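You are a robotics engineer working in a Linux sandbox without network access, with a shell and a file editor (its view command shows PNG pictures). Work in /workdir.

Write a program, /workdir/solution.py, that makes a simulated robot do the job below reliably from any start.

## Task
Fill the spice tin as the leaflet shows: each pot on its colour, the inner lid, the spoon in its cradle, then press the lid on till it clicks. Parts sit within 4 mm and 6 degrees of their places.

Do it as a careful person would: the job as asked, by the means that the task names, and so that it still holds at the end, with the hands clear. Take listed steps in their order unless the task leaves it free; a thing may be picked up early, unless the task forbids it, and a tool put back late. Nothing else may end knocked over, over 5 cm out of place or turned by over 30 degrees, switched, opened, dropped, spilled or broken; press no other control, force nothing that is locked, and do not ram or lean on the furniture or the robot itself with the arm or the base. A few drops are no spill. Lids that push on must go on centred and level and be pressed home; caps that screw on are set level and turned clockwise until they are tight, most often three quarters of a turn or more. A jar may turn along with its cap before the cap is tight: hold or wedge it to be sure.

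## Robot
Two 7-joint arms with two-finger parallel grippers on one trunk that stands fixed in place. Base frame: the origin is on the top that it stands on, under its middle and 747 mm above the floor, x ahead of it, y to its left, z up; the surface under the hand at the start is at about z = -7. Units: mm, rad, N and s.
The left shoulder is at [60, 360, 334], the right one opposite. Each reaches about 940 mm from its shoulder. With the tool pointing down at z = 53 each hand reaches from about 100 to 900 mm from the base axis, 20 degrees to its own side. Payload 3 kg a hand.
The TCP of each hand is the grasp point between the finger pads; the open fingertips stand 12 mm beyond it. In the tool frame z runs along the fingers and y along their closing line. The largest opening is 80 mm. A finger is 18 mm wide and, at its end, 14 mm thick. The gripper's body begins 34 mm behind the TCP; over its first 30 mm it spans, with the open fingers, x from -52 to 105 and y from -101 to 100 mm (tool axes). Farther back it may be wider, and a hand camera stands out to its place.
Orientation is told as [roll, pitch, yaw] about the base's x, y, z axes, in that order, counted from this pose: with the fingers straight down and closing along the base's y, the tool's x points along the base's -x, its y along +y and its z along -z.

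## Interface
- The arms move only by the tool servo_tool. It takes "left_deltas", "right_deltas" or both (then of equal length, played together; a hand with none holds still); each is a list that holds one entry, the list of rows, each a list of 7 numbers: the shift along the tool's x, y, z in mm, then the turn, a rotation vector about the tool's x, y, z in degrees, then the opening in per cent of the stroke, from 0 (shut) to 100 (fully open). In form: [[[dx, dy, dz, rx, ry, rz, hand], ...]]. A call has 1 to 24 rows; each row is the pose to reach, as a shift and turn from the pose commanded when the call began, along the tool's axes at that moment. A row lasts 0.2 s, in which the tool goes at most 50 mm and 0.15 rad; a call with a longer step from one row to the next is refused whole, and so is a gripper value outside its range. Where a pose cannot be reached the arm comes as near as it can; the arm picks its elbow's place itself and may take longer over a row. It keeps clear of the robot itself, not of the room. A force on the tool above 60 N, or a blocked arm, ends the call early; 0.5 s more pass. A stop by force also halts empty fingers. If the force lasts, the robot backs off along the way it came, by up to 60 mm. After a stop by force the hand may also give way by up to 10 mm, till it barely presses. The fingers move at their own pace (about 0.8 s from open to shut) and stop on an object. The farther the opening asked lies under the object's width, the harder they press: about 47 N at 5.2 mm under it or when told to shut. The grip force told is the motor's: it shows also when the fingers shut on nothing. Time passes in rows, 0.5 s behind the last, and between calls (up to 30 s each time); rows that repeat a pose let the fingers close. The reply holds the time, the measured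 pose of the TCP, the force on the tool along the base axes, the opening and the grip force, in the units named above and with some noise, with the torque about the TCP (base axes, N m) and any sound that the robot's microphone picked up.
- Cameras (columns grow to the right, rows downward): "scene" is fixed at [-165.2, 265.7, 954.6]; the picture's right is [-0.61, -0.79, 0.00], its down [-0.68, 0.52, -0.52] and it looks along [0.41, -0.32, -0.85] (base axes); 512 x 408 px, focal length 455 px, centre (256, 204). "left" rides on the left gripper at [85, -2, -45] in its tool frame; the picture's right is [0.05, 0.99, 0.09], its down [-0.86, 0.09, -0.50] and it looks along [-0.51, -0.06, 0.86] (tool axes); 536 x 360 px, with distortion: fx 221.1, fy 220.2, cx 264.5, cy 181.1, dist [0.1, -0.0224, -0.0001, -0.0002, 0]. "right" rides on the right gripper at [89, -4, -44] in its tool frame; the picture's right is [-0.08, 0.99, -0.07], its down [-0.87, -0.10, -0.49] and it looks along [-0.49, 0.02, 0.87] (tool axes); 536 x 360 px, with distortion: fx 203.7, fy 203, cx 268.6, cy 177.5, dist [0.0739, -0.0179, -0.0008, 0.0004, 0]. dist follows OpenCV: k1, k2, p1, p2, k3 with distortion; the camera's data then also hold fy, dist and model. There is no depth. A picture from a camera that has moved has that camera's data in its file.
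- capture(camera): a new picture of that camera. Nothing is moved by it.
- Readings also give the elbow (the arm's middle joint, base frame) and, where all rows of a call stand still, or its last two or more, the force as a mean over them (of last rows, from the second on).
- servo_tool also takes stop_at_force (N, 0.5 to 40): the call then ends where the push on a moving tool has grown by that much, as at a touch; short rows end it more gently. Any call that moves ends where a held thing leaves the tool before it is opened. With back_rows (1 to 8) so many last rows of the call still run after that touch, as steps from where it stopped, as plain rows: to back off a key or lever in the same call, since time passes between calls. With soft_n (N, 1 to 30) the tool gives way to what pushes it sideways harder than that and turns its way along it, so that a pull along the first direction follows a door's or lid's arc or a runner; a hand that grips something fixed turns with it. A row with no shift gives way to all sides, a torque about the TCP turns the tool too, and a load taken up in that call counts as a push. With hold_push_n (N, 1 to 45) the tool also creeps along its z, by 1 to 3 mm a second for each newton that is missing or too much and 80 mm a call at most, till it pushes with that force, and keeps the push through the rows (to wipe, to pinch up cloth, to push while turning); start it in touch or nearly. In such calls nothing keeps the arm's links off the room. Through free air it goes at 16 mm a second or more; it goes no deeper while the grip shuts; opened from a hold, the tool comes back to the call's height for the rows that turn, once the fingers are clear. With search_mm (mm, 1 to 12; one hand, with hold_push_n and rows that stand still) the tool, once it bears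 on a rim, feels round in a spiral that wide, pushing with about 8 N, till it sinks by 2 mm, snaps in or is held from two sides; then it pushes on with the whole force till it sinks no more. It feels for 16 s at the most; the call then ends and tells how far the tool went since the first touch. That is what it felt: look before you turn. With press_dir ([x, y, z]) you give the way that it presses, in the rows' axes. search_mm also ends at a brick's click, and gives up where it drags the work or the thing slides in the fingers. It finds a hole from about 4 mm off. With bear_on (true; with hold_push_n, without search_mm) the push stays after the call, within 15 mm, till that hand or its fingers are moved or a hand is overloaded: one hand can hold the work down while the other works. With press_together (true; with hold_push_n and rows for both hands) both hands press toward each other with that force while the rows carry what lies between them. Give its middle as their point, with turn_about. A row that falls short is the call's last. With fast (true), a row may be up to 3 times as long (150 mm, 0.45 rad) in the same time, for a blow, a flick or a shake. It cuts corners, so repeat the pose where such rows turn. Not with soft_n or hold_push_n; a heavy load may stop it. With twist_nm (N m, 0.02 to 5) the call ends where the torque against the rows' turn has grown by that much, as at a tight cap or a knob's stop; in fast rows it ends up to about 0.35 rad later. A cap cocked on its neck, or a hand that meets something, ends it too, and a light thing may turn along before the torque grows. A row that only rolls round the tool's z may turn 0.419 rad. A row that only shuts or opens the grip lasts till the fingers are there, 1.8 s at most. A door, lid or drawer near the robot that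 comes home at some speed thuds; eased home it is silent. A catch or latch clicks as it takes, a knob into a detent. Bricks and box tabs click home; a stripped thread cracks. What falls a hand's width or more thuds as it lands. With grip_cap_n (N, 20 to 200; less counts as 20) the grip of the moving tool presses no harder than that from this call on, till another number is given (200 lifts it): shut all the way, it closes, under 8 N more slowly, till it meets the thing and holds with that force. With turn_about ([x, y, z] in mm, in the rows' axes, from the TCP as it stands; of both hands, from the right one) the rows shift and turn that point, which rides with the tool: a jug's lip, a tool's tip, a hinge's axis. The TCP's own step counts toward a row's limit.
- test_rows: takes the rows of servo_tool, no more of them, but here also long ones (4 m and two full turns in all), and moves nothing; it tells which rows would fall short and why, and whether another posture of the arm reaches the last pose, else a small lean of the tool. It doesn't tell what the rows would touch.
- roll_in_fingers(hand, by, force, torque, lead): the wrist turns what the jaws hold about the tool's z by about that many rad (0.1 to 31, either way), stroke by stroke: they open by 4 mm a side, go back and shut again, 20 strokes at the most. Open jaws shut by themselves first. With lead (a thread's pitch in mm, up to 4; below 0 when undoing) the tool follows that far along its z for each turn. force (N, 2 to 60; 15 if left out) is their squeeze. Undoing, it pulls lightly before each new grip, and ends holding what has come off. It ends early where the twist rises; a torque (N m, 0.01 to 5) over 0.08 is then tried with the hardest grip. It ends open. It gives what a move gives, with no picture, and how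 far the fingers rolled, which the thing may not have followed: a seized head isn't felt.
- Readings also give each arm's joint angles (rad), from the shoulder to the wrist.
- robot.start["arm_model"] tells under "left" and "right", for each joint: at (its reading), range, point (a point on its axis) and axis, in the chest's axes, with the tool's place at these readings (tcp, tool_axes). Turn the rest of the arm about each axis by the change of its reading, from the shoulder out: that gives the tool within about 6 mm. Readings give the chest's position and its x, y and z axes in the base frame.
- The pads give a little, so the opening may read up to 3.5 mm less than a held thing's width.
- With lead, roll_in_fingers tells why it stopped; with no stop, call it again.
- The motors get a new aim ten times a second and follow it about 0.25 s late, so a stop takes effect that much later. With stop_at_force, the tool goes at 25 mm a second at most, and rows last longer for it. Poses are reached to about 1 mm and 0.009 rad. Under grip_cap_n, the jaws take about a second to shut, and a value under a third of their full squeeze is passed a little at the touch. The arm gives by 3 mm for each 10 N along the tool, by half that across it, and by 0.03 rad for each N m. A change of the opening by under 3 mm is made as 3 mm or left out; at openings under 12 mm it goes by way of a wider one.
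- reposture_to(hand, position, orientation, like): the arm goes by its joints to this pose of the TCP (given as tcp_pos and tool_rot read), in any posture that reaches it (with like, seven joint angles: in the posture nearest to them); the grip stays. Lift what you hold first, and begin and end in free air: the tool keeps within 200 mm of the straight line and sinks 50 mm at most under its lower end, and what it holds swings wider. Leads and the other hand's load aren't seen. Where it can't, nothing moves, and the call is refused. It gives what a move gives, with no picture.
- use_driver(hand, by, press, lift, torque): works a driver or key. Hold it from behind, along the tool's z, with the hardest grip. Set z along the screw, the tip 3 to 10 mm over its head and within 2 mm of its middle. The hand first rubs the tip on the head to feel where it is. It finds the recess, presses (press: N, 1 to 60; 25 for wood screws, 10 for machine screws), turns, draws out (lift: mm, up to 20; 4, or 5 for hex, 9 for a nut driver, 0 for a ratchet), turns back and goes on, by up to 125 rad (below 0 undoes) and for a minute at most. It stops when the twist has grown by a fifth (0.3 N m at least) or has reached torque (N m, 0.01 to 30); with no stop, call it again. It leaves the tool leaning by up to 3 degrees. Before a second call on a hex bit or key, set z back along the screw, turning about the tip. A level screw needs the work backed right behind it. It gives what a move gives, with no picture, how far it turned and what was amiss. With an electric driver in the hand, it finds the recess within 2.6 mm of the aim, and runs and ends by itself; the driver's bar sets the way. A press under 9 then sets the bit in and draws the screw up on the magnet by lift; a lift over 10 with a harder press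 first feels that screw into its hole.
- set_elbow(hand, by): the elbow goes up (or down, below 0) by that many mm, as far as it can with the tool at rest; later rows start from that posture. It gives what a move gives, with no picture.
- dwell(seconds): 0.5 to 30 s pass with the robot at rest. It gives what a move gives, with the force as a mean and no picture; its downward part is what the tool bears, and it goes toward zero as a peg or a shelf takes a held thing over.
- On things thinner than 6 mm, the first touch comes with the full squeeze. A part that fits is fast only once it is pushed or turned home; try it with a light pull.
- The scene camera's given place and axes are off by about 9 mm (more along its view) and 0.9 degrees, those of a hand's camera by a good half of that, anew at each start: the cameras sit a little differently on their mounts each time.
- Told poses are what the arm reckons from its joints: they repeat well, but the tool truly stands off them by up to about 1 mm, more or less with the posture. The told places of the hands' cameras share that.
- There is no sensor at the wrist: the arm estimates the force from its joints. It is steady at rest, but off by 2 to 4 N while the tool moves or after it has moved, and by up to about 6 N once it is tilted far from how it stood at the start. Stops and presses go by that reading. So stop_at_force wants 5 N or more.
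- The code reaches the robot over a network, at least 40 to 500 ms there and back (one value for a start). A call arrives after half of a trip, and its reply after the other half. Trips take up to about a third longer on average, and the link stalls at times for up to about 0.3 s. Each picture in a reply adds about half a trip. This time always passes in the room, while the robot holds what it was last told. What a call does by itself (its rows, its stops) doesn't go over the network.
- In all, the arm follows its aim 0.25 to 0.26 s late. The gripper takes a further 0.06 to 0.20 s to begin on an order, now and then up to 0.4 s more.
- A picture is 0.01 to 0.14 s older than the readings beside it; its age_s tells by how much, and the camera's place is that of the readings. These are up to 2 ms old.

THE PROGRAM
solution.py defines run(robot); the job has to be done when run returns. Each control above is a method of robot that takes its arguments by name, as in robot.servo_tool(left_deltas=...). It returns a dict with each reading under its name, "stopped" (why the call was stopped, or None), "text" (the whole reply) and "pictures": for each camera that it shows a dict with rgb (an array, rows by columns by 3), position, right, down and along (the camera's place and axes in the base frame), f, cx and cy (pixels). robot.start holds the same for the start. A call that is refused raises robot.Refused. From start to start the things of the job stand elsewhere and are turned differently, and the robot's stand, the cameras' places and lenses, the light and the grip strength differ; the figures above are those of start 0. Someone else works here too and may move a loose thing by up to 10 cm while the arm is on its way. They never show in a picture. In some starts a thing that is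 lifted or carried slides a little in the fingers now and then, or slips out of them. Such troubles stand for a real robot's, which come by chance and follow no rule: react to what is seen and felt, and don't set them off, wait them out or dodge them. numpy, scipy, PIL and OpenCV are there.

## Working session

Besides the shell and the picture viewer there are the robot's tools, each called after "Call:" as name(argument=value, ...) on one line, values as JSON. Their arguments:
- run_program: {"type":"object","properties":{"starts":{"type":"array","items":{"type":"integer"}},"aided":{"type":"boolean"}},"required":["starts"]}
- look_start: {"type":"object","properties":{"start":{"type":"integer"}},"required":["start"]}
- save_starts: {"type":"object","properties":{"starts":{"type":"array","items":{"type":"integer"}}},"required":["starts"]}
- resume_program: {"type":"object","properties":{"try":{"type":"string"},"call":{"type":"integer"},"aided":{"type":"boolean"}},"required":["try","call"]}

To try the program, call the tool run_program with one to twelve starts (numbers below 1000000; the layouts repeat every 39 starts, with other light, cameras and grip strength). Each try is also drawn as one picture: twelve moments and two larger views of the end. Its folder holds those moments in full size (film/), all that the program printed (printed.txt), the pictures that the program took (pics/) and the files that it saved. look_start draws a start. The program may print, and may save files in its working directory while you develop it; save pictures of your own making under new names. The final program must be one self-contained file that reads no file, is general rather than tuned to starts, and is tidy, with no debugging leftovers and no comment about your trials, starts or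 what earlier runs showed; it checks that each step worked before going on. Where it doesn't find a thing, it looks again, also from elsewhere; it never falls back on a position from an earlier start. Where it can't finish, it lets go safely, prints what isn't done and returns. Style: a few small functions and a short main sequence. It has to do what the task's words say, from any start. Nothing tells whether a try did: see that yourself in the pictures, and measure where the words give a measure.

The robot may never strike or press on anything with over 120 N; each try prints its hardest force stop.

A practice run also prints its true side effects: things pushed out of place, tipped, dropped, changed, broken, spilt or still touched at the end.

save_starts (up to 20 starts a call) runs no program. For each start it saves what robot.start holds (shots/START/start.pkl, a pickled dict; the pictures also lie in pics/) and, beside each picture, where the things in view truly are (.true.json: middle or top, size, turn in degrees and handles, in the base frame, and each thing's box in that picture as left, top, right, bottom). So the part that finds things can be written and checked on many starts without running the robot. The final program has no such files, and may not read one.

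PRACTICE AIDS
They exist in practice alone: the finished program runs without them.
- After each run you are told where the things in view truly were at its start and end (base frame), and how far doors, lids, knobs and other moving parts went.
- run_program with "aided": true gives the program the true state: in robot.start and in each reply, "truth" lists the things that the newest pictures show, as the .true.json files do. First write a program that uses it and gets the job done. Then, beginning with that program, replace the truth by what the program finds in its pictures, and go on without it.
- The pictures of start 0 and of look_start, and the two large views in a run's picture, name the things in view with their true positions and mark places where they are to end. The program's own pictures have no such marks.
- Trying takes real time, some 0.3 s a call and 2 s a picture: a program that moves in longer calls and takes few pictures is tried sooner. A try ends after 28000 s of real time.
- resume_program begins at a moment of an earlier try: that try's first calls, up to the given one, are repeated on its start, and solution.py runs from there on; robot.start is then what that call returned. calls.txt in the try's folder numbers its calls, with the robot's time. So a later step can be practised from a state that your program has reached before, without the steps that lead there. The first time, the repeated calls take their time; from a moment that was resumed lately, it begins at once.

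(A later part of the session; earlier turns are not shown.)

```bash
cd /workdir && wc -l src/*.py && cat src/a_head.py src/b_parts.py src/d_arm.py
```

```text
   68 src/a_head.py
  157 src/b_parts.py
  302 src/c_see.py
  116 src/d_arm.py
  143 src/e_bench.py
   13 src/exp_common.py
   60 src/explore_arm.py
   97 src/f_find.py
  166 src/g_job.py
   67 src/z_tail.py
 1189 total
"""Fill the spice tin: seven pots, the inner lid, the spoon, then press the lid on.

Lengths are in mm. A pose is a 4 x 4 matrix in the base frame; a thing's own frame lies
in the middle of its foot, with z up. Things are found by matching their outlines to the
pictures of the hand cameras.
"""
import copy
import itertools
import re
from collections import namedtuple

import cv2
import numpy as np
from numpy.lib.stride_tricks import sliding_window_view
from numpy.linalg import inv, norm
from scipy.optimize import linear_sum_assignment
from scipy.spatial.transform import Rotation


# ---------------------------------------------------------------- poses

def shift(x=0.0, y=0.0, z=0.0):
    pose = np.eye(4)
    pose[:3, 3] = x, y, z
    return pose


def turn(x=0.0, y=0.0, z=0.0):
    pose = np.eye(4)
    pose[:3, :3] = cv2.Rodrigues(np.array([x, y, z], float))[0]
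    return pose


def grow(factor):
    return np.diag([factor, factor, factor, 1.0])


def apply(pose, points):
    return points @ pose[:3, :3].T + pose[:3, 3]


def raised(pose, height):
    """The pose, lifted to at least that height."""
    return shift(z=max(0.0, height - pose[2, 3])) @ pose


def heading(pose):
    """The turn about the vertical of a roughly upright frame."""
    return np.arctan2(pose[1, 0] - pose[0, 1], pose[0, 0] + pose[1, 1])


def wrap(angle):
    return (angle + np.pi) % (2 * np.pi) - np.pi


def around(count):
    return np.arange(count) * 2 * np.pi / count


def unit(vectors):
    return vectors / (norm(vectors, axis=-1, keepdims=True) + 1e-9)


def lattice(*axes):
    return np.array(list(itertools.product(*axes)), float)


DOWN = turn(y=np.pi)


# ---------------------------------------------------------------- the parts

def loop(half_x, half_y=None, x=0.0, y=0.0, corner=None):
    """Evenly spaced points, anticlockwise, on a circle, an oval or a rounded box."""
    half = np.array([half_x, half_y or half_x], float)
    bend = half if corner is None else corner
    angle = (np.arange(73) + 0.5) * np.pi / 36
    rays = np.c_[np.cos(angle), np.sin(angle)]
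    points = (x, y) + np.sign(rays) * (half - bend) + rays * bend
    run = np.r_[0, np.cumsum(norm(np.diff(points, axis=0), axis=1))]
    stops = np.linspace(0, run[-1], int(16 + run[-1] / 7), endpoint=False)
    return np.column_stack([np.interp(stops, run, column) for column in points.T])


def at_height(plan, z):
    return np.c_[plan, np.full(len(plan), z)]


def disc(radius, bottom, top):
    return 0, 0, 0, radius, bottom, top


# Sizes are those of a set with a 200 mm tin; the true scale is measured on the tin.
# walls: (loop, bottom, top); tubes: (x, y, inner radius, outer radius, bottom, top);
# skin: points that show the colour; hold: places along x to grip it, lowest fingertip height, width.
Shape = namedtuple("Shape", "walls tubes skin hold is_round")

WELLS = np.r_[[(0.0, 0.0)], 63.4 * np.c_[np.cos(around(6)), np.sin(around(6))]]
FLOOR, WELL_TOP, LEDGE, LID_SEAT, RIM = 4.0, 14.0, 60.0, 64.0, 74.0
CRADLE = shift(0, -48, LEDGE + 6)
BOARD = 12.0

TIN = Shape(
    walls=[(loop(99.8), RIM, RIM), (loop(96.5), RIM, RIM), (loop(93), LEDGE, LEDGE)]
    + [(loop(21.5, x=x, y=y), 4.4, 4.4) for x, y in WELLS],
    tubes=[(0, 0, 96.5, 100, 0, RIM), (0, 0, 93, 100, 0, LEDGE), disc(93, -20, FLOOR)]
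    + [(x, y, 29, 31.7, 0, WELL_TOP) for x, y in WELLS],
    skin=at_height(loop(12), 4.4), hold=None, is_round=False)
POT = Shape(
    walls=[(loop(27.3), 1.0, 36.1), (loop(27.4), 36.1, 36.1), (loop(22.3), 36.3, 36.3),
           (loop(7.8), 34.3, 52.2)],
    tubes=[disc(27.3, 0, 34), (0, 0, 22.3, 27.3, 0, 36), disc(7.8, 34, 52.7)],
    skin=np.vstack([at_height(loop(r), z) for r, z in ((27.5, 7), (27.5, 30), (25, 36), (8, 46))]),
    hold=([0], 37.5, 15.5), is_round=True)
INNER_LID = Shape(
    walls=[(loop(95.6), 2.2, 2.2), (loop(9), 3, 17.5), (loop(50, 17, y=-48, corner=11), 3, 9.5)],
    tubes=[disc(95.6, 0, 2.5), disc(9, 3, 18.3)]
    + [(x, -48, 0, 15, 3, 6) for x in (-33, -11, 11, 33)],
    skin=np.vstack([at_height(loop(5), 18.3), at_height(loop(40, 9, y=-48), 6)]),
    hold=([0], 4.5, 18), is_round=False)
SPOON = Shape(
    walls=[(loop(17, 12, x=-27), 8, 8), (loop(27.3, 5.5, x=16.7, corner=4), 1, 7.3)],
    tubes=[(-27, 0, 0, 11, 0, 8)] + [(x, 0, 0, 4.5, 0, 8) for x in range(-11, 40, 10)],
    skin=np.vstack([at_height(loop(12, 7, x=-27), 8), at_height(loop(22, 2, x=17), 8)]),
    hold=([0, 17, 33, -27], 1.0, 24), is_round=False)
LID = Shape(
    walls=[(loop(103.8), 22, 22), (loop(104.4), 0, 21.2), (loop(15), 22.5, 42.5)],
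    tubes=[disc(104.4, 0, 21.5), disc(15, 22, 44)],
    skin=np.vstack([at_height(loop(9), 44), at_height(loop(15.2), 34)]),
    hold=([0], 24.5, 30), is_round=True)

# Colours as red, green and blue shares of the white board's.
POT_COLOURS = {  # in the leaflet's order
    "purple": (0.54, 0.37, 0.66), "red": (0.74, 0.29, 0.28), "yellow": (0.94, 0.81, 0.27),
    "orange": (0.95, 0.53, 0.28), "green": (0.36, 0.57, 0.33), "blue": (0.33, 0.47, 0.79),
    "black": (0.29, 0.29, 0.29)}
BRASS, WALNUT = (0.74, 0.62, 0.29), (0.50, 0.38, 0.30)


class Thing:
    def __init__(self, name, shape, scale=1.0, pose=None, colour=None, seat=None):
        self.name, self.shape, self.scale, self.pose = name, shape, scale, pose
        self.colour, self.seat = colour, seat
        self.radius = scale * max(np.hypot(x, y) + r for x, y, _, r, _, _ in shape.tubes)
        self.height = scale * max(tube[5] for tube in shape.tubes)

    def at(self, pose):
        twin = copy.copy(self)
        twin.pose = pose
        return twin

    @property
    def middle(self):
        return apply(self.pose, np.array([0, 0, self.height / 2]))

    @property
    def corners(self):
        return apply(self.frame, np.vstack([at_height(plan, z) for plan, *ends in self.shape.walls for z in ends]))

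    @property
    def frame(self):
        return self.pose @ grow(self.scale)

    def hides(self, points, eye):
        """Which of the points lie behind this thing, seen from the eye."""
        points, eye = apply(inv(self.frame), points), apply(inv(self.frame), eye)
        x, y, inner, outer, bottom, top = np.array(self.shape.tubes).T[..., None]
        dx, dy, dz = (eye - points).T + 1e-9
        px, py = points[:, 0] - x, points[:, 1] - y
        ends = (np.array([bottom + 0.6, top - 0.6]) - points[:, 2]) / dz
        enter, leave = np.clip(np.sort(ends, axis=0), 0, 1)
        nearest = np.clip(-(px * dx + py * dy) / (dx * dx + dy * dy), enter, leave)
        first, middle, last = (np.hypot(px + t * dx, py + t * dy) for t in (enter, nearest, leave))
        crossed = (middle < outer - 0.6) & (np.maximum(first, last) > inner + 0.6)
        return (crossed & (leave > enter)).any(axis=0)

    def distance(self, points):
        """How far the points are from this thing (below zero inside it)."""
        px, py, pz = np.moveaxis(apply(inv(self.frame), points), -1, 0)
        least = np.inf
        for x, y, inner, outer, bottom, top in self.shape.tubes:
            radius = np.sqrt((px - x) ** 2 + (py - y) ** 2)
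            across = np.maximum(radius - outer, inner - radius)
            least = np.minimum(least, np.maximum(across, np.maximum(pz - top, bottom - pz)))
        return least * self.scale

    def offset(self, pose):
        """How far this thing is from that pose, in mm and in degrees."""
        step = inv(pose) @ self.pose
        cosine = step[2, 2] if self.shape.is_round else (np.trace(step[:3, :3]) - 1) / 2
        return norm(self.middle - self.at(pose).middle), np.degrees(np.arccos(np.clip(cosine, -1, 1)))


def silhouette(shape, eye):
    """Points on the outline of a shape as the eye sees it, and the outline's directions."""
    points, tangents = [], []
    for plan, bottom, top in shape.walls:
        along = at_height(unit(np.roll(plan, -1, axis=0) - np.roll(plan, 1, axis=0)), 0)
        facing = along[:, 1] * (eye[0] - plan[:, 0]) > along[:, 0] * (eye[1] - plan[:, 1])
        for z, shown in ((top, facing != (eye[2] > top)), (bottom, facing != (eye[2] < bottom))):
            points.append(at_height(plan[shown], z))
            tangents.append(along[shown])
        flanks = plan[facing != np.roll(facing, 1)]
        for z in np.arange(bottom + 2, top - 1, 3.0):
            points.append(at_height(flanks, z))
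            tangents.append(at_height(0 * flanks, 1))
    return np.vstack(points), np.vstack(tangents)


def restings(thing, levels, tilts=()):
    """The ways in which a thing may rest on those levels: upright, or at one of the tilts."""
    slants = [np.eye(4)] + [turn(tilt * np.cos(way), tilt * np.sin(way)) for tilt in tilts for way in around(8)]
    yaws = around(1 if thing.shape.is_round else 24)
    turned = [thing.at(slant @ turn(z=yaw)) for slant in slants for yaw in yaws]
    return [one.at(shift(z=level - one.corners[:, 2].min()) @ one.pose) for one in turned for level in levels]


def joined(tin, contents):
    """The tin and the parts in it as one thing."""
    walls, tubes = list(TIN.walls), list(TIN.tubes)
    for part in contents:
        (x, y, _), z = apply(inv(tin.frame), part.middle), part.seat[2, 3]
        walls += [(plan + (x, y), bottom + z, top + z) for plan, bottom, top in part.shape.walls]
        tubes += [np.add(tube, (x, y, 0, 0, z, z)) for tube in part.shape.tubes]
    return Thing(tin.name, TIN._replace(walls=walls, tubes=tubes), tin.scale, tin.pose)


# ---------------------------------------------------------------- moving

class Trouble(Exception):
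    """A step did not work out."""


def hand_points(opening):
    """Points on the fingers, the gripper's body, the camera and the wrist (tool frame)."""
    fingers = [(x, side * (opening / 2 + y), z) for x in (-9, 9) for side in (-1, 1)
               for y, z in ((14, 6), (15, -5), (20, -13), (25, -21), (26, -30))]
    return np.vstack([fingers, lattice((-20, 20), range(-98, 99, 7), [-34]),
                      lattice((-32, 32), range(-100, 101, 20), (-52, -85)),
                      lattice(range(62, 123, 12), (-22, 0, 22), [-38]), lattice((-52, 120), (-20, 20), (-55, -80)),
                      *(at_height(loop(46)[::6], z) for z in (-115, -150, -200, -260))])


class Arm:
    def __init__(self, robot, side):
        self.robot, self.side, self.sign = robot, side, 1 if side == "left" else -1
        self.shoulder = np.add(robot.start["chest position"], robot.start["arm_model"][side]["point"][0])
        self.camera_fix, self.white = np.eye(4), np.ones(3)
        self.width, self.load, self.clicked = 80.0, None, False
        self.read(robot.start)

    def read(self, reply):
        pose = shift(*reply[self.side + "_tcp_pos"])
        pose[:3, :3] = Rotation.from_euler("xyz", reply[self.side + "_tool_rot"]).as_matrix() @ DOWN[:3, :3]
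        if self.load:
            self.load.pose = pose @ inv(self.pose) @ self.load.pose
        self.pose, self.opening, self.view = pose, reply[self.side + "_opening"], None
        self.clicked |= bool(re.search("heard:.*(click|snap)", reply["text"]))
        return reply

    def look(self):
        self.view = self.view or View(self, self.robot.capture(camera=self.side)["pictures"][self.side])
        return self.view

    def rows(self, poses):
        steps = inv(self.pose) @ np.array(poses)
        turns = Rotation.from_matrix(steps[:, :3, :3]).as_rotvec(degrees=True)
        return {self.side + "_deltas": [np.c_[steps[:, :3, 3], turns, [self.width / 0.8] * len(steps)].tolist()]}

    def can_follow(self, poses):
        try:
            return "fall short" not in self.robot.test_rows(**self.rows(poses))["text"]
        except self.robot.Refused:
            return False

    def follow(self, corners, pace=45.0, **options):
        """Go through the poses, by pace mm a row. True if a touch that was asked for ends the move."""
        path = [self.pose]
        for corner in corners:
            last, step = path[-1], inv(path[-1]) @ corner
            spin = Rotation.from_matrix(step[:3, :3]).as_rotvec()
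            count = int(max(norm(step[:3, 3]) / pace, norm(spin) / 0.13)) + 1
            path += [last @ shift(*step[:3, 3] * k) @ turn(*spin * k) for k in np.arange(1, count + 1) / count]
        for k in range(1, len(path), 24):
            reply = self.read(self.robot.servo_tool(**self.rows(path[k:k + 24]), **options))
            if reply["stopped"] and "as was asked" in reply["text"]:
                return True
            if reply["stopped"] or "out of reach" in reply["text"]:
                raise Trouble(f"the {self.side} arm stopped: {reply['stopped'] or 'out of reach'}")
        return False

    def rise(self, height, pace=45.0):
        if self.pose[2, 3] < height - 5:
            self.follow([raised(self.pose, height)], pace)

    def grip(self, width):
        self.width = width
        self.read(self.robot.servo_tool(**self.rows([self.pose] * 3)))

    def polar(self, pose):
        """A pose as bearing, radius, height, two leans and the roll, seen from the shoulder."""
        x, y, _ = pose[:3, 3] - self.shoulder
        local = turn(z=-np.arctan2(y, x)) @ pose @ DOWN
        roll = wrap(heading(local) + self.sign * np.pi / 4) - self.sign * np.pi / 4
        lean = Rotation.from_matrix((local @ turn(z=-roll))[:3, :3]).as_rotvec()
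        return np.array([np.arctan2(y, x), np.hypot(x, y), pose[2, 3], lean[0], lean[1], roll])

    def unpolar(self, bearing, radius, z, lean_x, lean_y, roll):
        place = shift(*self.shoulder[:2]) @ turn(z=bearing) @ shift(radius, 0, z)
        return place @ turn(lean_x, lean_y) @ turn(z=roll) @ DOWN

    def route(self, start, end, berth=320):
        """Poses along the straight way, bent so that it gives the shoulder a berth."""
        first, last = self.polar(start), self.polar(end)
        share, sweep = np.arange(1, 7) / 6, (last[0] - first[0]) / np.pi
        way = first + np.outer(share, last - first)
        chord = np.sinc(sweep) / sum(k * np.sinc(k * sweep) / r for k, r in ((1 - share, first[1]), (share, last[1])))
        swerve = 400 * np.minimum(share, 1 - share) * min(1, 3 * abs(sweep) + abs(last[5] - first[5]) / 2)
        way[:, 1] = np.maximum(chord, np.minimum(way[:, 1] + swerve, berth))
        return [self.unpolar(*row) for row in way]

    def strain(self, poses):
        """How awkward the poses are for the arm; infinite where they are out of its reach."""
        axes = np.swapaxes(poses[..., :3, :3], -1, -2)
        flange = poses[..., :3, 3] - 207 * axes[..., 2, :] - self.shoulder
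        outward = unit(np.einsum("...ij,...j", axes[..., :2, :2], flange[..., :2]))
        reach = norm(flange - 88 * np.einsum("...i,...ij", outward, axes[..., :2, :]), axis=-1)
        roll = np.abs(wrap(np.arctan2(-outward[..., 1], -outward[..., 0]) + self.sign * np.pi / 4))
        cost = ((reach - np.clip(reach, 260, 650)) / 25) ** 2 + (roll / 2) ** 4
        return np.where((reach > 188) & (reach < 708) & (roll < 2.75), cost, np.inf)

    def reposture(self, pose, twist=0.0):
        """Go by the joints, elbow up, with the shoulder twisted against the upper arm by that much."""
        bearing, *_, roll = self.polar(pose)
        try:
            self.read(self.robot.reposture_to(
                hand=self.side, position=pose[:3, 3].tolist(),
                orientation=Rotation.from_matrix((pose @ DOWN)[:3, :3]).as_euler("xyz").tolist(),
                like=[twist - self.sign * bearing, 0, -twist, 2.3, 0, 0.85, self.sign * roll]))
        except self.robot.Refused as refusal:
            raise Trouble(f"the {self.side} arm finds no way: {refusal}") from refusal
```

```bash
cd /workdir && cat src/c_see.py
```

```text
# ---------------------------------------------------------------- seeing

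TILE, CELL = 120, 3
# How far a fit is expected to shift and turn a thing.
LOOSE, LEVEL, ON_TABLE = (5, 5, 5, 0.1, 0.1, 0.1), (3, 3, 0.3, 0, 0, 0.05), (5, 5, 0, 0, 0, 0.05)
GOOD_FIT, FAIR_FIT, COLOUR_GAP = 0.5, 0.38, 0.5
FINGER_BOXES = [lattice((-10, 10), (-1, 15.5), (-7, 12.5)), lattice((-12, 12), (6, 28), (-36, -5))]


def sample(image, pixels):
    """The image at a two-dimensional array of pixel positions."""
    return cv2.remap(image, pixels.astype(np.float32), None, cv2.INTER_LINEAR,
                     borderMode=cv2.BORDER_REPLICATE)


class View:
    """One picture of a hand camera. Its methods take points in the camera's frame."""

    def __init__(self, arm, picture):
        self.arm, self.tool, self.opening = arm, arm.pose, arm.opening
        told = np.eye(4)
        told[:3] = np.column_stack([picture[key] for key in ("right", "down", "along", "position")])
        self.mount = inv(self.tool) @ told
        self.focal = np.array([picture["f"], picture.get("fy", picture["f"])])
        self.centre = np.array([picture["cx"], picture["cy"]])
        self.distortion = picture.get("dist", np.zeros(5))
        self.rgb = cv2.GaussianBlur(picture["rgb"].astype(np.float32), (0, 0), 0.6)
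        self.tone = np.log(self.rgb + 0.4 * self.rgb.mean())

    @property
    def pose(self):
        return self.tool @ self.arm.camera_fix @ self.mount

    def pixels(self, points):
        depth = np.maximum(points[..., 2], 0.45 * norm(points, axis=-1))
        x, y = points[..., 0] / depth, points[..., 1] / depth
        k1, k2, p1, p2, k3 = self.distortion
        square = x * x + y * y
        gain = 1 + square * (k1 + square * (k2 + square * k3)) + 2 * (p1 * y + p2 * x)
        return np.stack([x * gain + p2 * square, y * gain + p1 * square], -1) * self.focal + self.centre

    def shows(self, points, past_fingers=True):
        """Which of the points fall in the picture, and not on the fingers."""
        mask = np.zeros(self.rgb.shape[:2], np.uint8)
        mask[4:-4, 4:-4] = 1
        from_tool = inv(self.pose) @ self.tool
        for box, side in itertools.product(FINGER_BOXES if past_fingers else [], (-1, 1)):
            corners = apply(from_tool, (box + (0, self.opening / 2, 0)) * (1, side, 1))
            cv2.fillConvexPoly(mask, cv2.convexHull(self.pixels(corners).astype(np.int32)), 0)
        pixels = np.clip(self.pixels(points), 0, np.array(mask.shape[::-1]) - 1).astype(int)
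        return (mask[pixels[..., 1], pixels[..., 0]] > 0) & (unit(points)[..., 2] > 0.5)

    def edges(self, points, tangents, reach):
        """For each outline point: its normal, the pixels along that to an edge, and a weight."""
        pixels = self.pixels(points)
        along = unit(self.pixels(points + 0.1 * tangents) - pixels)
        normals = along[:, ::-1] * (-1, 1)
        steps = np.arange(-np.ceil(reach) - 1, np.ceil(reach) + 1.1, 0.5)
        lines = pixels[:, None] + normals[:, None] * steps[:, None]
        before, after = (sample(self.tone, lines + side * along[:, None]) for side in (-0.7, 0.7))
        slope = norm((before + after)[:, 2:] - (before + after)[:, :-2], axis=2) / 2
        askew = norm(after - before, axis=2)[:, 2:-2] / 1.4
        left, middle, right, steps = slope[:, :-2], slope[:, 1:-1], slope[:, 2:], steps[2:-2]
        strength = np.maximum(middle - 1.5 * askew, 0) * (middle >= np.maximum(left, right))
        best = np.argmax(np.sqrt(strength) * np.exp(-(steps / reach) ** 2), axis=1)
        chosen = np.arange(len(points)), best
        fine = (right - left)[chosen] / np.maximum((2 * middle - left - right)[chosen], 1e-6)
        return normals, steps[best] + np.clip(fine, -1, 1) / 4, np.minimum(strength[chosen] / 0.07, 1)

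    def edge_map(self, xs, ys, z):
        """Edge directions (as doubled angles) on a level grid, and where the grid is seen."""
        points = apply(inv(self.pose), np.dstack([*np.meshgrid(xs, ys), np.full((len(ys), len(xs)), z)]))
        blur = 0.35 * CELL * self.focal[0] / (self.pose[2, 3] - z)
        plan = sample(cv2.GaussianBlur(self.tone, (0, 0), blur), self.pixels(points))
        slope = cv2.Sobel(plan, -1, 0, 1) - 1j * cv2.Sobel(plan, -1, 1, 0)
        doubled = (slope * slope).sum(axis=2) / 64
        seen = self.shows(points)
        return seen * doubled / (np.abs(doubled) + 0.07 ** 2), seen.astype(np.float32)


def facing(views, point, count):
    """The nearest few of the views that have the point in their field."""
    sights = {view: apply(inv(view.pose), point) for view in views}
    inside = [view for view, sight in sights.items()
              if unit(sight)[2] > 0.5 and np.all(np.abs(view.pixels(sight) - view.centre) < 1.15 * view.centre)]
    return sorted(inside, key=lambda view: norm(sights[view]))[:count]


def visible(view, points, covers):
    """Which of the points (base frame) the view shows, with those things in the way."""
    shown = view.shows(apply(inv(view.pose), points))
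    for thing in covers:
        shown &= ~thing.hides(points, view.pose[:3, 3])
    return shown


def align(views, outline, placing, spread, reach):
    """Fit parameters, expected within +-spread, so that an outline lies on the pictures' edges.

    placing(parameters, view) maps the model into the camera's frame, and outline(view, that map)
    gives its visible points and tangents. Returns the parameters and the share that fits.
    """
    count = len(spread)
    x = np.zeros(count)
    for margin in np.geomspace(reach, 1, reach + 2):
        table = [np.zeros((0, count + 3))]
        for view in views:
            placed = placing(x * spread, view)
            points, tangents = outline(view, placed)
            if len(points) < 8:
                continue
            seen = apply(placed, points)
            span = max(1.5, margin * view.focal[0] / np.median(seen[:, 2]))
            normals, offsets, weights = view.edges(seen, tangents @ placed[:3, :3].T, span)
            nudged = [apply(placing((x + d) * spread, view), points) for d in 1e-3 * np.eye(count)]
            slopes = 1e3 * ((view.pixels(np.array(nudged)) - view.pixels(seen)) * normals).sum(axis=2)
            table.append(np.c_[slopes.T, offsets, weights, np.full(len(points), span / 3)])
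        table = np.vstack(table)
        slopes, (offsets, weights, slack) = table[:, :count], table[:, count:].T
        step = np.zeros(count)
        for _ in range(5):
            weighted = slopes.T * weights / (1 + ((offsets - slopes @ step) / slack) ** 2)
            step = np.linalg.solve(weighted @ slopes + np.eye(count), weighted @ offsets - x)
        x += step
    fits = np.abs(offsets - slopes @ step) < 1.5 * slack
    return x * spread, (weights * fits).sum() / (len(fits) + 10)


def outliner(thing, covers=()):
    def outline(view, placed):
        points, tangents = silhouette(thing.shape, inv(placed)[:3, 3])
        itself = thing.at(view.pose @ placed @ grow(1 / thing.scale))
        shown = visible(view, apply(itself.frame, points), [itself, *covers])
        return points[shown], tangents[shown]
    return outline


def fit(thing, views, covers=(), spread=LOOSE, reach=7):
    """The thing as it fits the views best near its pose, and the share of its outline that fits."""
    pivot = thing.pose @ shift(z=0.7 * thing.height)

    def posed(x):
        return thing.at(pivot @ shift(*x[:3]) @ turn(*x[3:]) @ inv(pivot) @ thing.pose)

    views = facing(views, thing.middle, 5)
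    covers = [other for other in covers if other.distance(pivot[:3, 3]) < thing.radius + 120]
    spread = np.multiply(spread, [1, 1, 1, 1, 1, not thing.shape.is_round])
    x, score = align(views, outliner(thing, covers), lambda x, view: inv(view.pose) @ posed(x).frame, spread, reach)
    return posed(x), score


def refit(thing, views, covers, spread=LOOSE):
    """The best of a level, a close and a wide fit, with a preference in that order."""
    level = thing.at(shift(*thing.middle) @ turn(z=heading(thing.pose)) @ shift(z=-thing.height / 2))
    fits = [fit(level, views, covers, np.minimum(spread, LEVEL), 3), fit(thing, views, covers, spread, 3),
            fit(thing, views, covers, spread, 9)]
    return fits[np.argmax([score + bonus for (_, score), bonus in zip(fits, (0.1, 0.03, 0))])]


def hunt(guesses, views, area, count):
    """Slide the guesses (things at the origin) over the area; the likeliest placings of them."""
    (left, near), (right, far) = area
    border, size = 180, TILE // CELL
    xs = np.arange(left - border, right + TILE + border, CELL)
    ys = np.arange(near - border, far + TILE + border, CELL)
    level = np.median([(g.pose @ shift(z=0.6 * g.height))[2, 3] for g in guesses])
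    maps = {view: [sliding_window_view(m, (size, size)) for m in view.edge_map(xs, ys, level)] for view in views}
    peaks = []
    for x, y in lattice(np.arange(left, right, TILE), np.arange(near, far, TILE)) + TILE / 2:
        nearest = facing(views, np.array([x, y, level]), 4)
        for guess in guesses if nearest else []:
            frame = shift(x, y) @ guess.frame
            votes, voters = np.zeros((size, size)), 0.5
            for view in nearest:
                eye, (edges, seen) = view.pose[:3, 3], maps[view]
                points, tangents = silhouette(guess.shape, apply(inv(frame), eye))
                rays = apply(frame, np.array([points[::2], points[::2] + 0.1 * tangents[::2]])) - eye
                spots, ahead = eye[:2] + rays[..., :2] * (level - eye[2]) / rays[..., 2:]
                cells = np.round((spots - (xs[0], ys[0])) / CELL).astype(int) - size // 2
                column, row = np.clip(cells, 0, (len(xs) - size, len(ys) - size)).T
                doubled = ((unit(ahead - spots) @ (1, -1j)) ** 2).astype(np.complex64)
                votes += np.tensordot(doubled, edges[row, column], 1).real / len(row)
                voters += seen[row[::4], column[::4]].mean(axis=0)
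            votes = cv2.GaussianBlur(votes / voters, (0, 0), 0.6)
            for row, column in np.argwhere((votes == cv2.dilate(votes, np.ones((13, 13)))) & (votes > 0.1)):
                spot = (x, y) + CELL * (np.array([column, row]) - size // 2)
                peaks.append((votes[row, column], spot, guess))
    chosen = []
    for _, spot, guess in sorted(peaks, key=lambda peak: -peak[0]):
        if len(chosen) < count and sum(norm(spot - other) < 30 for other, _ in chosen) < 3:
            chosen.append((spot, guess))
    return [guess.at(shift(*spot) @ guess.pose) for spot, guess in chosen]


def colours_at(points, views, covers):
    """The colours that the views show at the points, as shares of white."""
    found = [np.zeros((0, 3))]
    for view in views:
        colours = sample(view.rgb, view.pixels(apply(inv(view.pose), points))[None])[0]
        found.append(colours[visible(view, points, covers)] / view.arm.white)
    return np.vstack(found)


def colour_gap(colours, wanted):
    """How unlike the wanted colour the samples are; glare and labels on a part of them don't count."""
    def traits(rgb):
        grey = np.mean(rgb, axis=-1, keepdims=True)
        hue = (rgb - grey) / np.hypot(norm(rgb - grey, axis=-1, keepdims=True), 0.17)
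        return np.concatenate([hue, 0.45 * np.log(grey + 0.15)], axis=-1)

    if len(colours) < 5:
        return 1.0
    return np.quantile(norm(traits(colours) - traits(np.array(wanted)), axis=1), 0.35)


def pad_edges():
    """The dark pads' edges on the open fingers (tool frame): points, tangents and outward normals."""
    edges = [((8.5, 49.5, -3), (8.5, 49.5, 7), (0, 1, 0)), ((8.5, 41.5, 10), (8.5, 47.5, 10), (0, 0, 1)),
             ((-6, 48.7, -5.2), (7, 48.7, -5.2), (0, 1, 0))]
    rows = [np.array([point, unit(np.subtract(end, start)), outward]) * (1, side, 1)
            for start, end, outward in edges for point in np.linspace(start, end, 10) for side in (-1, 1)]
    return np.swapaxes(rows, 0, 1)


def centre_camera(arm, views):
    """Correct the place of a hand's camera by where it sees that hand's open fingers."""
    points, tangents, outward = pad_edges()
    from_tool = inv(views[0].pose) @ views[0].tool
    shade = np.median([view.tone.mean(axis=2) for view in views], axis=0)
    tries = lattice(range(-12, 13), range(-12, 13), range(-20, 21, 2)) @ from_tool[:3, :3]
    outside, inside = (sample(shade, views[0].pixels(apply(from_tool, tries[:, None] + points + side * outward)))
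                       for side in (1.0, -1.0))
    rough = tries[np.argmax(np.clip(outside - inside, -0.5, 0.5).sum(axis=1))]

    def outline(view, placed):
        shown = view.shows(apply(placed, points), past_fingers=False)
        return points[shown], tangents[shown]

    fine, _ = align(views, outline, lambda x, view: inv(view.pose) @ view.tool @ shift(*rough + x),
                    np.full(3, 3.0), reach=2)
    arm.camera_fix = shift(*-rough - fine) @ arm.camera_fix


def measure_tin(tin, views):
    """Fit the tin's pose and size together with the way each camera is turned on its mount."""
    def posed(x):
        pose = tin.pose @ shift(*x[:3]) @ turn(z=x[3])
        return Thing(tin.name, TIN, tin.scale + x[4], pose)

    def fixed(x, arm):
        return turn(*x[5:8] if arm.side == "left" else x[8:]) @ arm.camera_fix

    x, score = align(views, outliner(tin),
                     lambda x, view: inv(view.tool @ fixed(x, view.arm) @ view.mount) @ posed(x).frame,
                     np.array([8, 8, 8, 0.1, 0.04] + 6 * [0.01]), reach=14)
    for arm in {view.arm for view in views}:
        arm.camera_fix = fixed(x, arm)
    return posed(x), score


def read_wells(tin, views):
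    """The tin, turned as in the leaflet, and the seat of each colour in it."""
    for arm in {view.arm for view in views}:
        own = [view for view in views if view.arm is arm]
        board = colours_at(apply(tin.frame, at_height(loop(125), 0)), own, [tin])
        arm.white = arm.white * np.median(board[board[:, 2] >= np.median(board[:, 2])], axis=0)
    floors = [colours_at(apply(tin.frame @ shift(*well), TIN.skin), views, [tin]) for well in WELLS]
    gaps = [[colour_gap(floor, colour) for floor in floors] for colour in POT_COLOURS.values()]
    wells = dict(zip(POT_COLOURS, at_height(WELLS, FLOOR)[linear_sum_assignment(gaps)[1]]))
    yaw = turn(z=np.arctan2(wells["orange"][1], wells["orange"][0]))
    return tin.at(tin.pose @ yaw), {name: shift(*apply(inv(yaw), well)) for name, well in wells.items()}


def mismatch(thing, colour, views, covers):
    """How unlike that colour the thing looks, counting it against it if a pot's colour is nearer."""
    if colour is None:
        return 0.0
    seen = colours_at(apply(thing.frame, thing.shape.skin), facing(views, thing.middle, 4), [thing, *covers])
    gap, rival = colour_gap(seen, colour), min(colour_gap(seen, other) for other in POT_COLOURS.values())
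    return gap + (gap - rival if thing.shape is POT else 0)


def clashes(thing, other):
    sunk = np.mean(other.distance(thing.corners) < -3)
    return sunk > 0.15 or (thing.shape is other.shape and norm(thing.middle - other.middle) < 1.3 * thing.radius)


def search(group, guesses, views, area, known):
    """Look for things of one shape in an area; the poses of those that are found."""
    fits = [fit(rough, views, known) for rough in hunt(guesses, views, area, 9 + 6 * len(group))]
    found, costs = [], []
    for one, score in sorted(fits, key=lambda pair: -pair[1]):
        if score > 0.6 * FAIR_FIT and not any(clashes(one, other) for other in known + found):
            one, score = refit(one, views, known)
            gaps = np.array([mismatch(one, thing.colour, views, known) for thing in group])
            if score > FAIR_FIT and gaps.min() < COLOUR_GAP:
                found.append(one)
                costs.append(np.where(gaps < COLOUR_GAP, gaps - 2 * score, 9))
    pairs = zip(*linear_sum_assignment(np.reshape(costs, (-1, len(group)))))
    return {group[k]: found[n].pose for n, k in pairs if costs[n][k] < 9}
```

```bash
cd /workdir && cat src/e_bench.py src/f_find.py src/g_job.py
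```

```text
# ---------------------------------------------------------------- the workplace

AREA = (60, -780), (660, 900)
# Where the left camera looks to cover the table: x, y, distance, yaw, pitch. The right one mirrors it.
SIGHTS = [(340, 650, 380, 1.2, 0.3), (340, 560, 400, 0, 0.5), (360, 330, 400, 0.9, 0.4),
          (320, 200, 340, 0, 0.75), (340, 0, 380, -1.4, 0.5)]
HIGH = 320  # a hand at this height passes over the leaflet
LEANS = np.radians([-30, -20, -10, 0, 10, 20, 30, 38, 45, 70])
PEDESTAL = Shape([], [disc(88, -400, 80)], None, None, True)


def viewpoint(target, distance, yaw, pitch):
    """The tool pose from which the hand's camera faces the target."""
    return shift(*target) @ turn(z=yaw) @ turn(y=pitch) @ DOWN @ shift(0.5 * distance - 87, 0, 45 - 0.87 * distance)


def grips(part):
    """The tool poses that hold a part (in its frame): a row for each place and lean, a column for each yaw."""
    places, tips, _ = part.shape.hold
    return np.array([[shift(part.scale * x, 0, part.scale * tips + 12 * np.cos(lean) + 8 * np.sin(abs(lean)))
                      @ turn(z=yaw) @ turn(y=lean) @ DOWN for yaw in around(2 if part.shape is SPOON else 24)]
                     for x, lean in lattice(places, LEANS)])


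class Bench:
    """The two arms, of which one works while the other stands aside, and what is known of the things."""

    def __init__(self, robot):
        self.arms = [Arm(robot, "left"), Arm(robot, "right")]
        self.arm, self.aside = None, set()
        self.tin = self.layout = self.wells = None
        self.parts, self.seated, self.dead_ends = [], [], []
        self.taken_at = None

    def known(self, *left_out):
        names = [thing.name for thing in left_out]
        return [thing for thing in [self.tin, *self.parts] if thing.pose is not None and thing.name not in names]

    def seat(self, part):
        return self.tin.pose @ shift(*self.tin.scale * part.seat[:3, 3])

    def above(self, pose, margin=0.0):
        """The tool pose, lifted so that a held part passes over the tin."""
        return raised(pose, self.tin.pose[2, 3] + 130 * self.tin.scale + 12 + margin)

    def crowding(self, poses, opening, things):
        """How near the hand comes to anything at these poses; infinite where it would touch."""
        points = hand_points(opening) @ np.swapaxes(poses[..., :3, :3], -1, -2) + poses[..., None, :3, 3]
        _, behind, up = np.moveaxis(apply(inv(self.layout), points), -1, 0)
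        leaflet = 205 + 0.45 * up - behind
        pedestals = [Thing("robot", PEDESTAL, pose=shift(*arm.shoulder)) for arm in self.arms]
        gap = np.min([up + BOARD, np.maximum(leaflet, 4 + leaflet / 30)]
                     + [thing.distance(points) for thing in things + pedestals], axis=(0, -1))
        return np.where(gap > 2, 30 / np.maximum(gap - 1, 1), np.inf)

    def costs(self, arm, part, pose):
        """The cost of each grip on a part that lies at this pose."""
        holds = grips(part)
        tools = pose @ holds
        lifted = np.array([[self.above(tool) for tool in row] for row in tools])
        near = [thing for thing in self.known(part) if thing.distance(pose[:3, 3]) < 280]
        crowding = self.crowding(tools, part.shape.hold[2] + 12, near + [part.at(pose)])
        askew = 12 * (1 + holds[..., 2, 2]) + np.abs(holds[..., 0, 3]) / 20
        return np.maximum(arm.strain(tools), arm.strain(lifted)) + crowding + askew

    def options(self, arm, part, goal):
        """A choice of ways to move a part to the goal, best first: cost, tool poses to take and to leave it."""
        holds = grips(part)
        total = self.costs(arm, part, part.pose)[:, :, None] + self.costs(arm, part, goal)[:, None]
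        if part.shape.is_round:
            total += 0.3 * np.abs(wrap(around(24) + heading(goal) - around(24)[:, None] - heading(part.pose)))
        else:
            total += np.where(np.eye(holds.shape[1]), 0, np.inf)
        total += 20 * sum(arm is other and norm(part.middle - start) + norm(goal - end) < 20
                          for other, start, end in self.dead_ends)
        ranked = np.argsort(total, axis=None)[:np.isfinite(total).sum()]
        choice = ranked[np.unique(np.geomspace(1, len(ranked), 30).astype(int)) - 1] if len(ranked) else ranked
        return [(total[row, i, j], part.pose @ holds[row, i], goal @ holds[row, j])
                for row, i, j in zip(*np.unravel_index(choice, total.shape))]

    def plan(self, part, goal):
        """The best of those ways that the working arm can go, if need be from another posture."""
        arm, options = self.arm, self.options(self.arm, part, goal)
        for afresh in ([True] if arm in self.aside else [False, True]) if options else []:
            if afresh:
                self.swing(options[0][1])
            for cost, take, leave in options:
                over = self.above(take)
                way = [*arm.route(arm.pose, over), take, over, *arm.route(over, self.above(leave)), leave]
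                if (afresh or cost < options[0][0] + 6) and arm.can_follow(way):
                    return take, leave
        self.dead_ends.append((arm, part.middle, goal))
        raise Trouble(f"the {arm.side} arm can't move the {part.name}")

    def swing(self, pose):
        """Bring the arm into its natural posture, high above a pose and not too near the shoulder."""
        arm = self.arm
        bearing, radius, *_, roll = arm.polar(pose)
        arm.rise(HIGH)
        arm.reposture(arm.unpolar(bearing, np.clip(radius, 380, 480), HIGH, 0, 0, roll))
        self.aside.discard(arm)

    def travel(self, pose):
        """Bring the working hand to a pose that lies above the things."""
        arm = self.arm
        for afresh in [True] if arm in self.aside else [False, True]:
            if afresh:
                self.swing(pose)
            for route in (arm.route(arm.pose, pose, berth) for berth in (320, 400)):
                if arm.can_follow(route):
                    arm.follow(route, pace=35 if arm.load else 45)
                    return
        raise Trouble(f"the {arm.side} arm finds no way")

    def use(self, arm):
        """Work with this arm; the other swings outward, with its shoulder turned out of the way."""
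        for other in self.arms:
            if other is not arm and other not in self.aside:
                other.rise(HIGH)
                other.reposture(other.unpolar(1.25 * other.sign, 550, HIGH, 0, 0, 0), twist=1.85)
                self.aside.add(other)
        self.arm = arm

    def look_at(self, target, slant=0.0, distance=270):
        """A picture of the target, taken from about that angle beside the line from the shoulder."""
        arm, tries = self.arm, lattice(around(24) - np.pi, (-0.4, -0.15, 0.1, 0.35, 0.6))
        bearing = arm.polar(shift(*target) @ DOWN)[0]
        poses = np.array([self.above(viewpoint(target, distance, bearing + yaw, pitch)) for yaw, pitch in tries])
        cost = arm.strain(poses) + self.crowding(poses, 80, []) + (tries - (slant, 0.25)) ** 2 @ (3, 8)
        self.travel(poses[np.argmin(cost)])
        return arm.look()

    def survey(self, sights=SIGHTS):
        views = []
        for arm in self.arms:
            self.use(arm)
            arm.rise(HIGH)
            for x, y, distance, yaw, pitch in sights:
                self.travel(viewpoint((x, arm.sign * y, 0), distance, arm.sign * yaw, pitch))
                views.append(arm.look())
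        return views


# ---------------------------------------------------------------- finding

def find_tin(bench, views):
    """Find the tin in a survey, then measure it and true up the cameras from close by."""
    guesses = [Thing("tin", TIN, scale, shift(z=6) @ turn(z=yaw))
               for scale, yaw in lattice((0.93, 1.0, 1.07), around(24)[:4])]
    fits = [fit(rough, views, spread=(8, 8, 8, 0, 0, 0.1), reach=14) for rough in hunt(guesses, views, AREA, 9)]
    if not fits:
        return False
    tin, _ = measure_tin(max(fits, key=lambda pair: pair[1])[0], views)
    bench.tin, _ = read_wells(tin, views)
    bench.layout, close = bench.tin.pose, []
    for arm in bench.arms[::-1]:
        bench.use(arm)
        close += [bench.look_at(tin.middle, arm.sign * slant, 220) for slant in (-2.0, -0.8, 0.4)]
    views += close
    tin, score = measure_tin(tin, views)
    bench.tin, bench.wells = read_wells(tin, views)
    bench.layout = bench.tin.pose
    return score > GOOD_FIT


def find_everything(bench):
    for _ in range(3):
        views = bench.survey()
        for arm in bench.arms:
            centre_camera(arm, [view for view in views if view.arm is arm])
        if find_tin(bench, views):
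            break
    else:
        raise Trouble("the tin is nowhere to be seen")
    kinds = [[(name + " pot", POT, POT_COLOURS[name], seat) for name, seat in bench.wells.items()],
             [("inner lid", INNER_LID, POT_COLOURS["black"], shift(z=LEDGE))],
             [("spoon", SPOON, BRASS, CRADLE)], [("lid", LID, WALNUT, shift(z=LID_SEAT))]]
    for kind in kinds:
        group = [Thing(name, shape, bench.tin.scale, None, colour, seat) for name, shape, colour, seat in kind]
        guesses = restings(group[0], bench.layout[2, 3] + np.array([2, -BOARD]))
        for part, pose in search(group, guesses, views, AREA, bench.known()).items():
            part.pose = pose
        bench.parts += group


def model_of(bench, thing):
    """What to match to the pictures for this thing, and the things that may hide it."""
    if thing is bench.tin:
        return joined(thing, bench.seated), bench.known(thing, *bench.seated)
    return thing, bench.known(thing)


def update(bench, thing, pose):
    for part in bench.seated if thing is bench.tin else []:
        part.pose = pose @ inv(thing.pose) @ part.pose
    thing.pose = pose


def track(bench, thing):
    """Update a thing's pose from the present picture. False if it isn't seen near its old place."""
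    (model, covers), views = model_of(bench, thing), [bench.arm.look()]
    seen, score = refit(model, views, covers, ON_TABLE if thing is bench.tin else LOOSE)
    if score < GOOD_FIT or (thing is not bench.arm.load and mismatch(seen, thing.colour, views, covers) > COLOUR_GAP):
        return False
    update(bench, thing, seen.pose)
    return True


def seek(bench, thing, views, area):
    """Search an area for a thing that has been moved or has fallen."""
    model, covers = model_of(bench, thing)
    board = bench.layout[2, 3]
    if thing is bench.tin:
        rounds = [[model.at(shift(z=board) @ turn(z=heading(thing.pose) + yaw)) for yaw in (-0.3, 0, 0.3)]]
    else:
        rounds = [restings(thing, board + np.array(levels), tilts) for levels, tilts in (
            ((2, -BOARD), ()), ((0, -BOARD), (0.3, 0.6, np.pi / 2)), ((WELL_TOP, 40, 66), (0.3, 0.7, np.pi / 2)))]
    for guesses in rounds:
        for pose in search([model], guesses, views, area, covers).values():
            update(bench, thing, pose)
            return True
    return False


def find(bench, thing):
    """Bring a thing's pose up to date, looking ever more widely where it isn't at its old place."""
    if thing.pose is not None:
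        if track(bench, thing):
            return
        spot = np.r_[thing.middle[:2], bench.layout[2, 3] + 30]
        views = [bench.look_at(spot)]
        if track(bench, thing):
            return
        views += [bench.look_at(spot, bench.arm.sign * slant, 320) for slant in (1.0, -1.3)]
        if seek(bench, thing, views, (spot[:2] - 180, spot[:2] + 180)):
            return
    if bench.arm.load or not seek(bench, thing, bench.survey(), AREA):
        raise Trouble(f"the {thing.name} is nowhere to be seen")


# ---------------------------------------------------------------- the job

def easiest(bench, part, goal):
    """The least cost of moving the part to the goal, and the arm that has it."""
    costs = [min((cost for cost, _, _ in bench.options(arm, part, goal)), default=np.inf) + 4 * (arm is not bench.arm)
             for arm in bench.arms]
    return min(costs), bench.arms[np.argmin(costs)]


def free_places(bench, part):
    """Poses beside the tin in which the part could be stood."""
    spots = [bench.layout @ shift(x, y) for x, y in lattice(range(-240, 321, 80), (-60, 20, 100))]
    return [spot @ turn(z=yaw) for spot in spots for yaw in around(1 if part.shape.is_round else 4)
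            if all(norm((other.middle - spot[:3, 3])[:2]) > other.radius + part.radius + 15 for other in bench.known())]


def next_move(bench, part):
    """The arm to use, and a stopover if the part is best stood down and taken anew on its way."""
    moves = [(*easiest(bench, part, bench.seat(part)), None)]
    for stop in free_places(bench, part) if moves[0][0] > 28 else []:
        (first, arm), (second, _) = easiest(bench, part, stop), easiest(bench, part.at(stop), bench.seat(part))
        moves.append((first + second + 5, arm, stop))
    cost, arm, stop = min(moves, key=lambda move: move[0])
    if cost == np.inf:
        raise Trouble(f"the {part.name} is out of reach")
    return arm, stop


def holds(arm, part):
    return 5 < arm.opening < part.scale * part.shape.hold[2] + 4


def pick_up(bench, part, goal):
    """Take the part and lift it. Returns the tool pose that would leave it at the goal."""
    arm = bench.arm
    arm.width = part.scale * part.shape.hold[2] + 16
    bench.travel(bench.above(bench.plan(part, goal)[0]))
    if not track(bench, part):
        raise Trouble(f"the {part.name} has moved")
    take, leave = bench.plan(part, goal)
    hold = inv(part.pose) @ take
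    bench.travel(bench.above(take))
    if arm.follow([take @ shift(z=-32)], stop_at_force=12) or not track(bench, part):
        raise Trouble(f"the way to the {part.name} has changed")
    take = part.pose @ hold
    arm.follow([take @ shift(z=-24), take], pace=4, stop_at_force=9)
    if norm((inv(take) @ arm.pose)[:3, 3]) > 5:
        raise Trouble(f"the fingers met something at the {part.name}")
    arm.grip(0)
    if not holds(arm, part):
        raise Trouble(f"the fingers missed the {part.name}")
    arm.load, part.pose, bench.taken_at = part, arm.pose @ inv(hold), arm.pose
    arm.follow([shift(z=12) @ arm.pose, bench.above(arm.pose)], pace=20)
    return leave


def lower(bench, part, goal):
    """Look at the part in the hand and lower it onto the goal till it bears. True if it got there."""
    arm = bench.arm
    track(bench, part)
    if part.shape.is_round:
        goal = goal @ turn(z=heading(part.pose) - heading(goal))
    leave = goal @ inv(part.pose) @ arm.pose
    off_wall = shift(*(bench.tin.pose - goal)[:2, 3] * 0.035) @ leave
    if not arm.follow([shift(z=-6) @ bench.above(off_wall), shift(z=22) @ off_wall, shift(z=17) @ leave], stop_at_force=10):
        arm.follow([shift(z=16) @ leave, shift(z=-4) @ leave], pace=2, stop_at_force=7)
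    return arm.pose[2, 3] - leave[2, 3] < 4.5


def press_home(arm):
    """Press the held lid down till it clicks."""
    arm.follow([shift(z=-22) @ arm.pose], pace=1.5, stop_at_force=38)
    if not arm.clicked:
        arm.follow([arm.pose] * 12, hold_push_n=45, press_dir=(-arm.pose[2, :3]).tolist())


def set_down(bench, part, leave, stop):
    """Carry the held part to its seat, or to the stopover, and let go of it there."""
    arm = bench.arm
    bench.travel(bench.above(leave))
    for _ in range(3):
        if stop is None and part.radius < 60 and not track(bench, bench.tin):
            before = bench.tin.pose
            find(bench, bench.tin)
            leave = bench.tin.pose @ inv(before) @ leave
            bench.travel(bench.above(leave))
        if lower(bench, part, bench.seat(part) if stop is None else stop):
            break
        arm.follow([bench.above(arm.pose)], pace=15)
    else:
        raise Trouble(f"the {part.name} doesn't go in")
    if part.shape is LID and stop is None:
        press_home(arm)
    let_go(bench)


def let_go(bench):
    """Open the fingers a little and rise."""
    arm = bench.arm
    arm.load = None
    if arm.width == 0:
        arm.grip(max(arm.opening, 11) + 9)
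    arm.follow([arm.pose @ shift(z=-8), arm.pose @ shift(z=-22), bench.above(arm.pose @ shift(z=-22))], pace=25)


def back_off(bench):
    """After a mishap: put back what the hand still holds, and rise."""
    arm = bench.arm
    if arm.load:
        arm.grip(0)
        if arm.opening > 4:
            arm.follow([bench.above(arm.pose)], pace=15)
            bench.travel(bench.above(bench.taken_at))
            arm.follow([bench.taken_at], stop_at_force=9)
    let_go(bench)


def is_seated(bench, part):
    distance, angle = part.offset(bench.seat(part))
    return distance < 3.3 and angle < 5 and (part.shape is not LID or any(arm.clicked for arm in bench.arms))


def move_part(bench, part):
    arm, stop = next_move(bench, part)
    if part.radius > 60:
        bench.use(arm)
        bench.look_at(bench.tin.middle)
        find(bench, bench.tin)
    bench.use(arm)
    set_down(bench, part, pick_up(bench, part, bench.seat(part) if stop is None else stop), stop)
    find(bench, part)
    find(bench, bench.tin)


def put_in(bench, part):
    """Get one part onto its seat, starting afresh after each mishap."""
    unsure, reason = part.pose is None, "it doesn't sit right"
    for _ in range(8):
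        try:
            if unsure:
                find(bench, part)
                find(bench, bench.tin)
            if not is_seated(bench, part):
                move_part(bench, part)
            if is_seated(bench, part):
                return bench.seated.append(part)
            unsure = False
        except Trouble as trouble:
            unsure, reason = True, trouble
            back_off(bench)
    raise Trouble(f"the {part.name} is not in place ({reason})")


def run(robot):
    bench = Bench(robot)
    try:
        find_everything(bench)
        for part in bench.parts:
            put_in(bench, part)
        bench.use(None)
        print("Done: the tin is filled and its lid has clicked home.")
    except (Trouble, robot.Refused) as trouble:
        left = ", ".join(part.name for part in bench.parts if part not in bench.seated)
        print(f"Stopped: {trouble}. Not put in: {left or 'nothing' if bench.parts else 'everything'}.")
```

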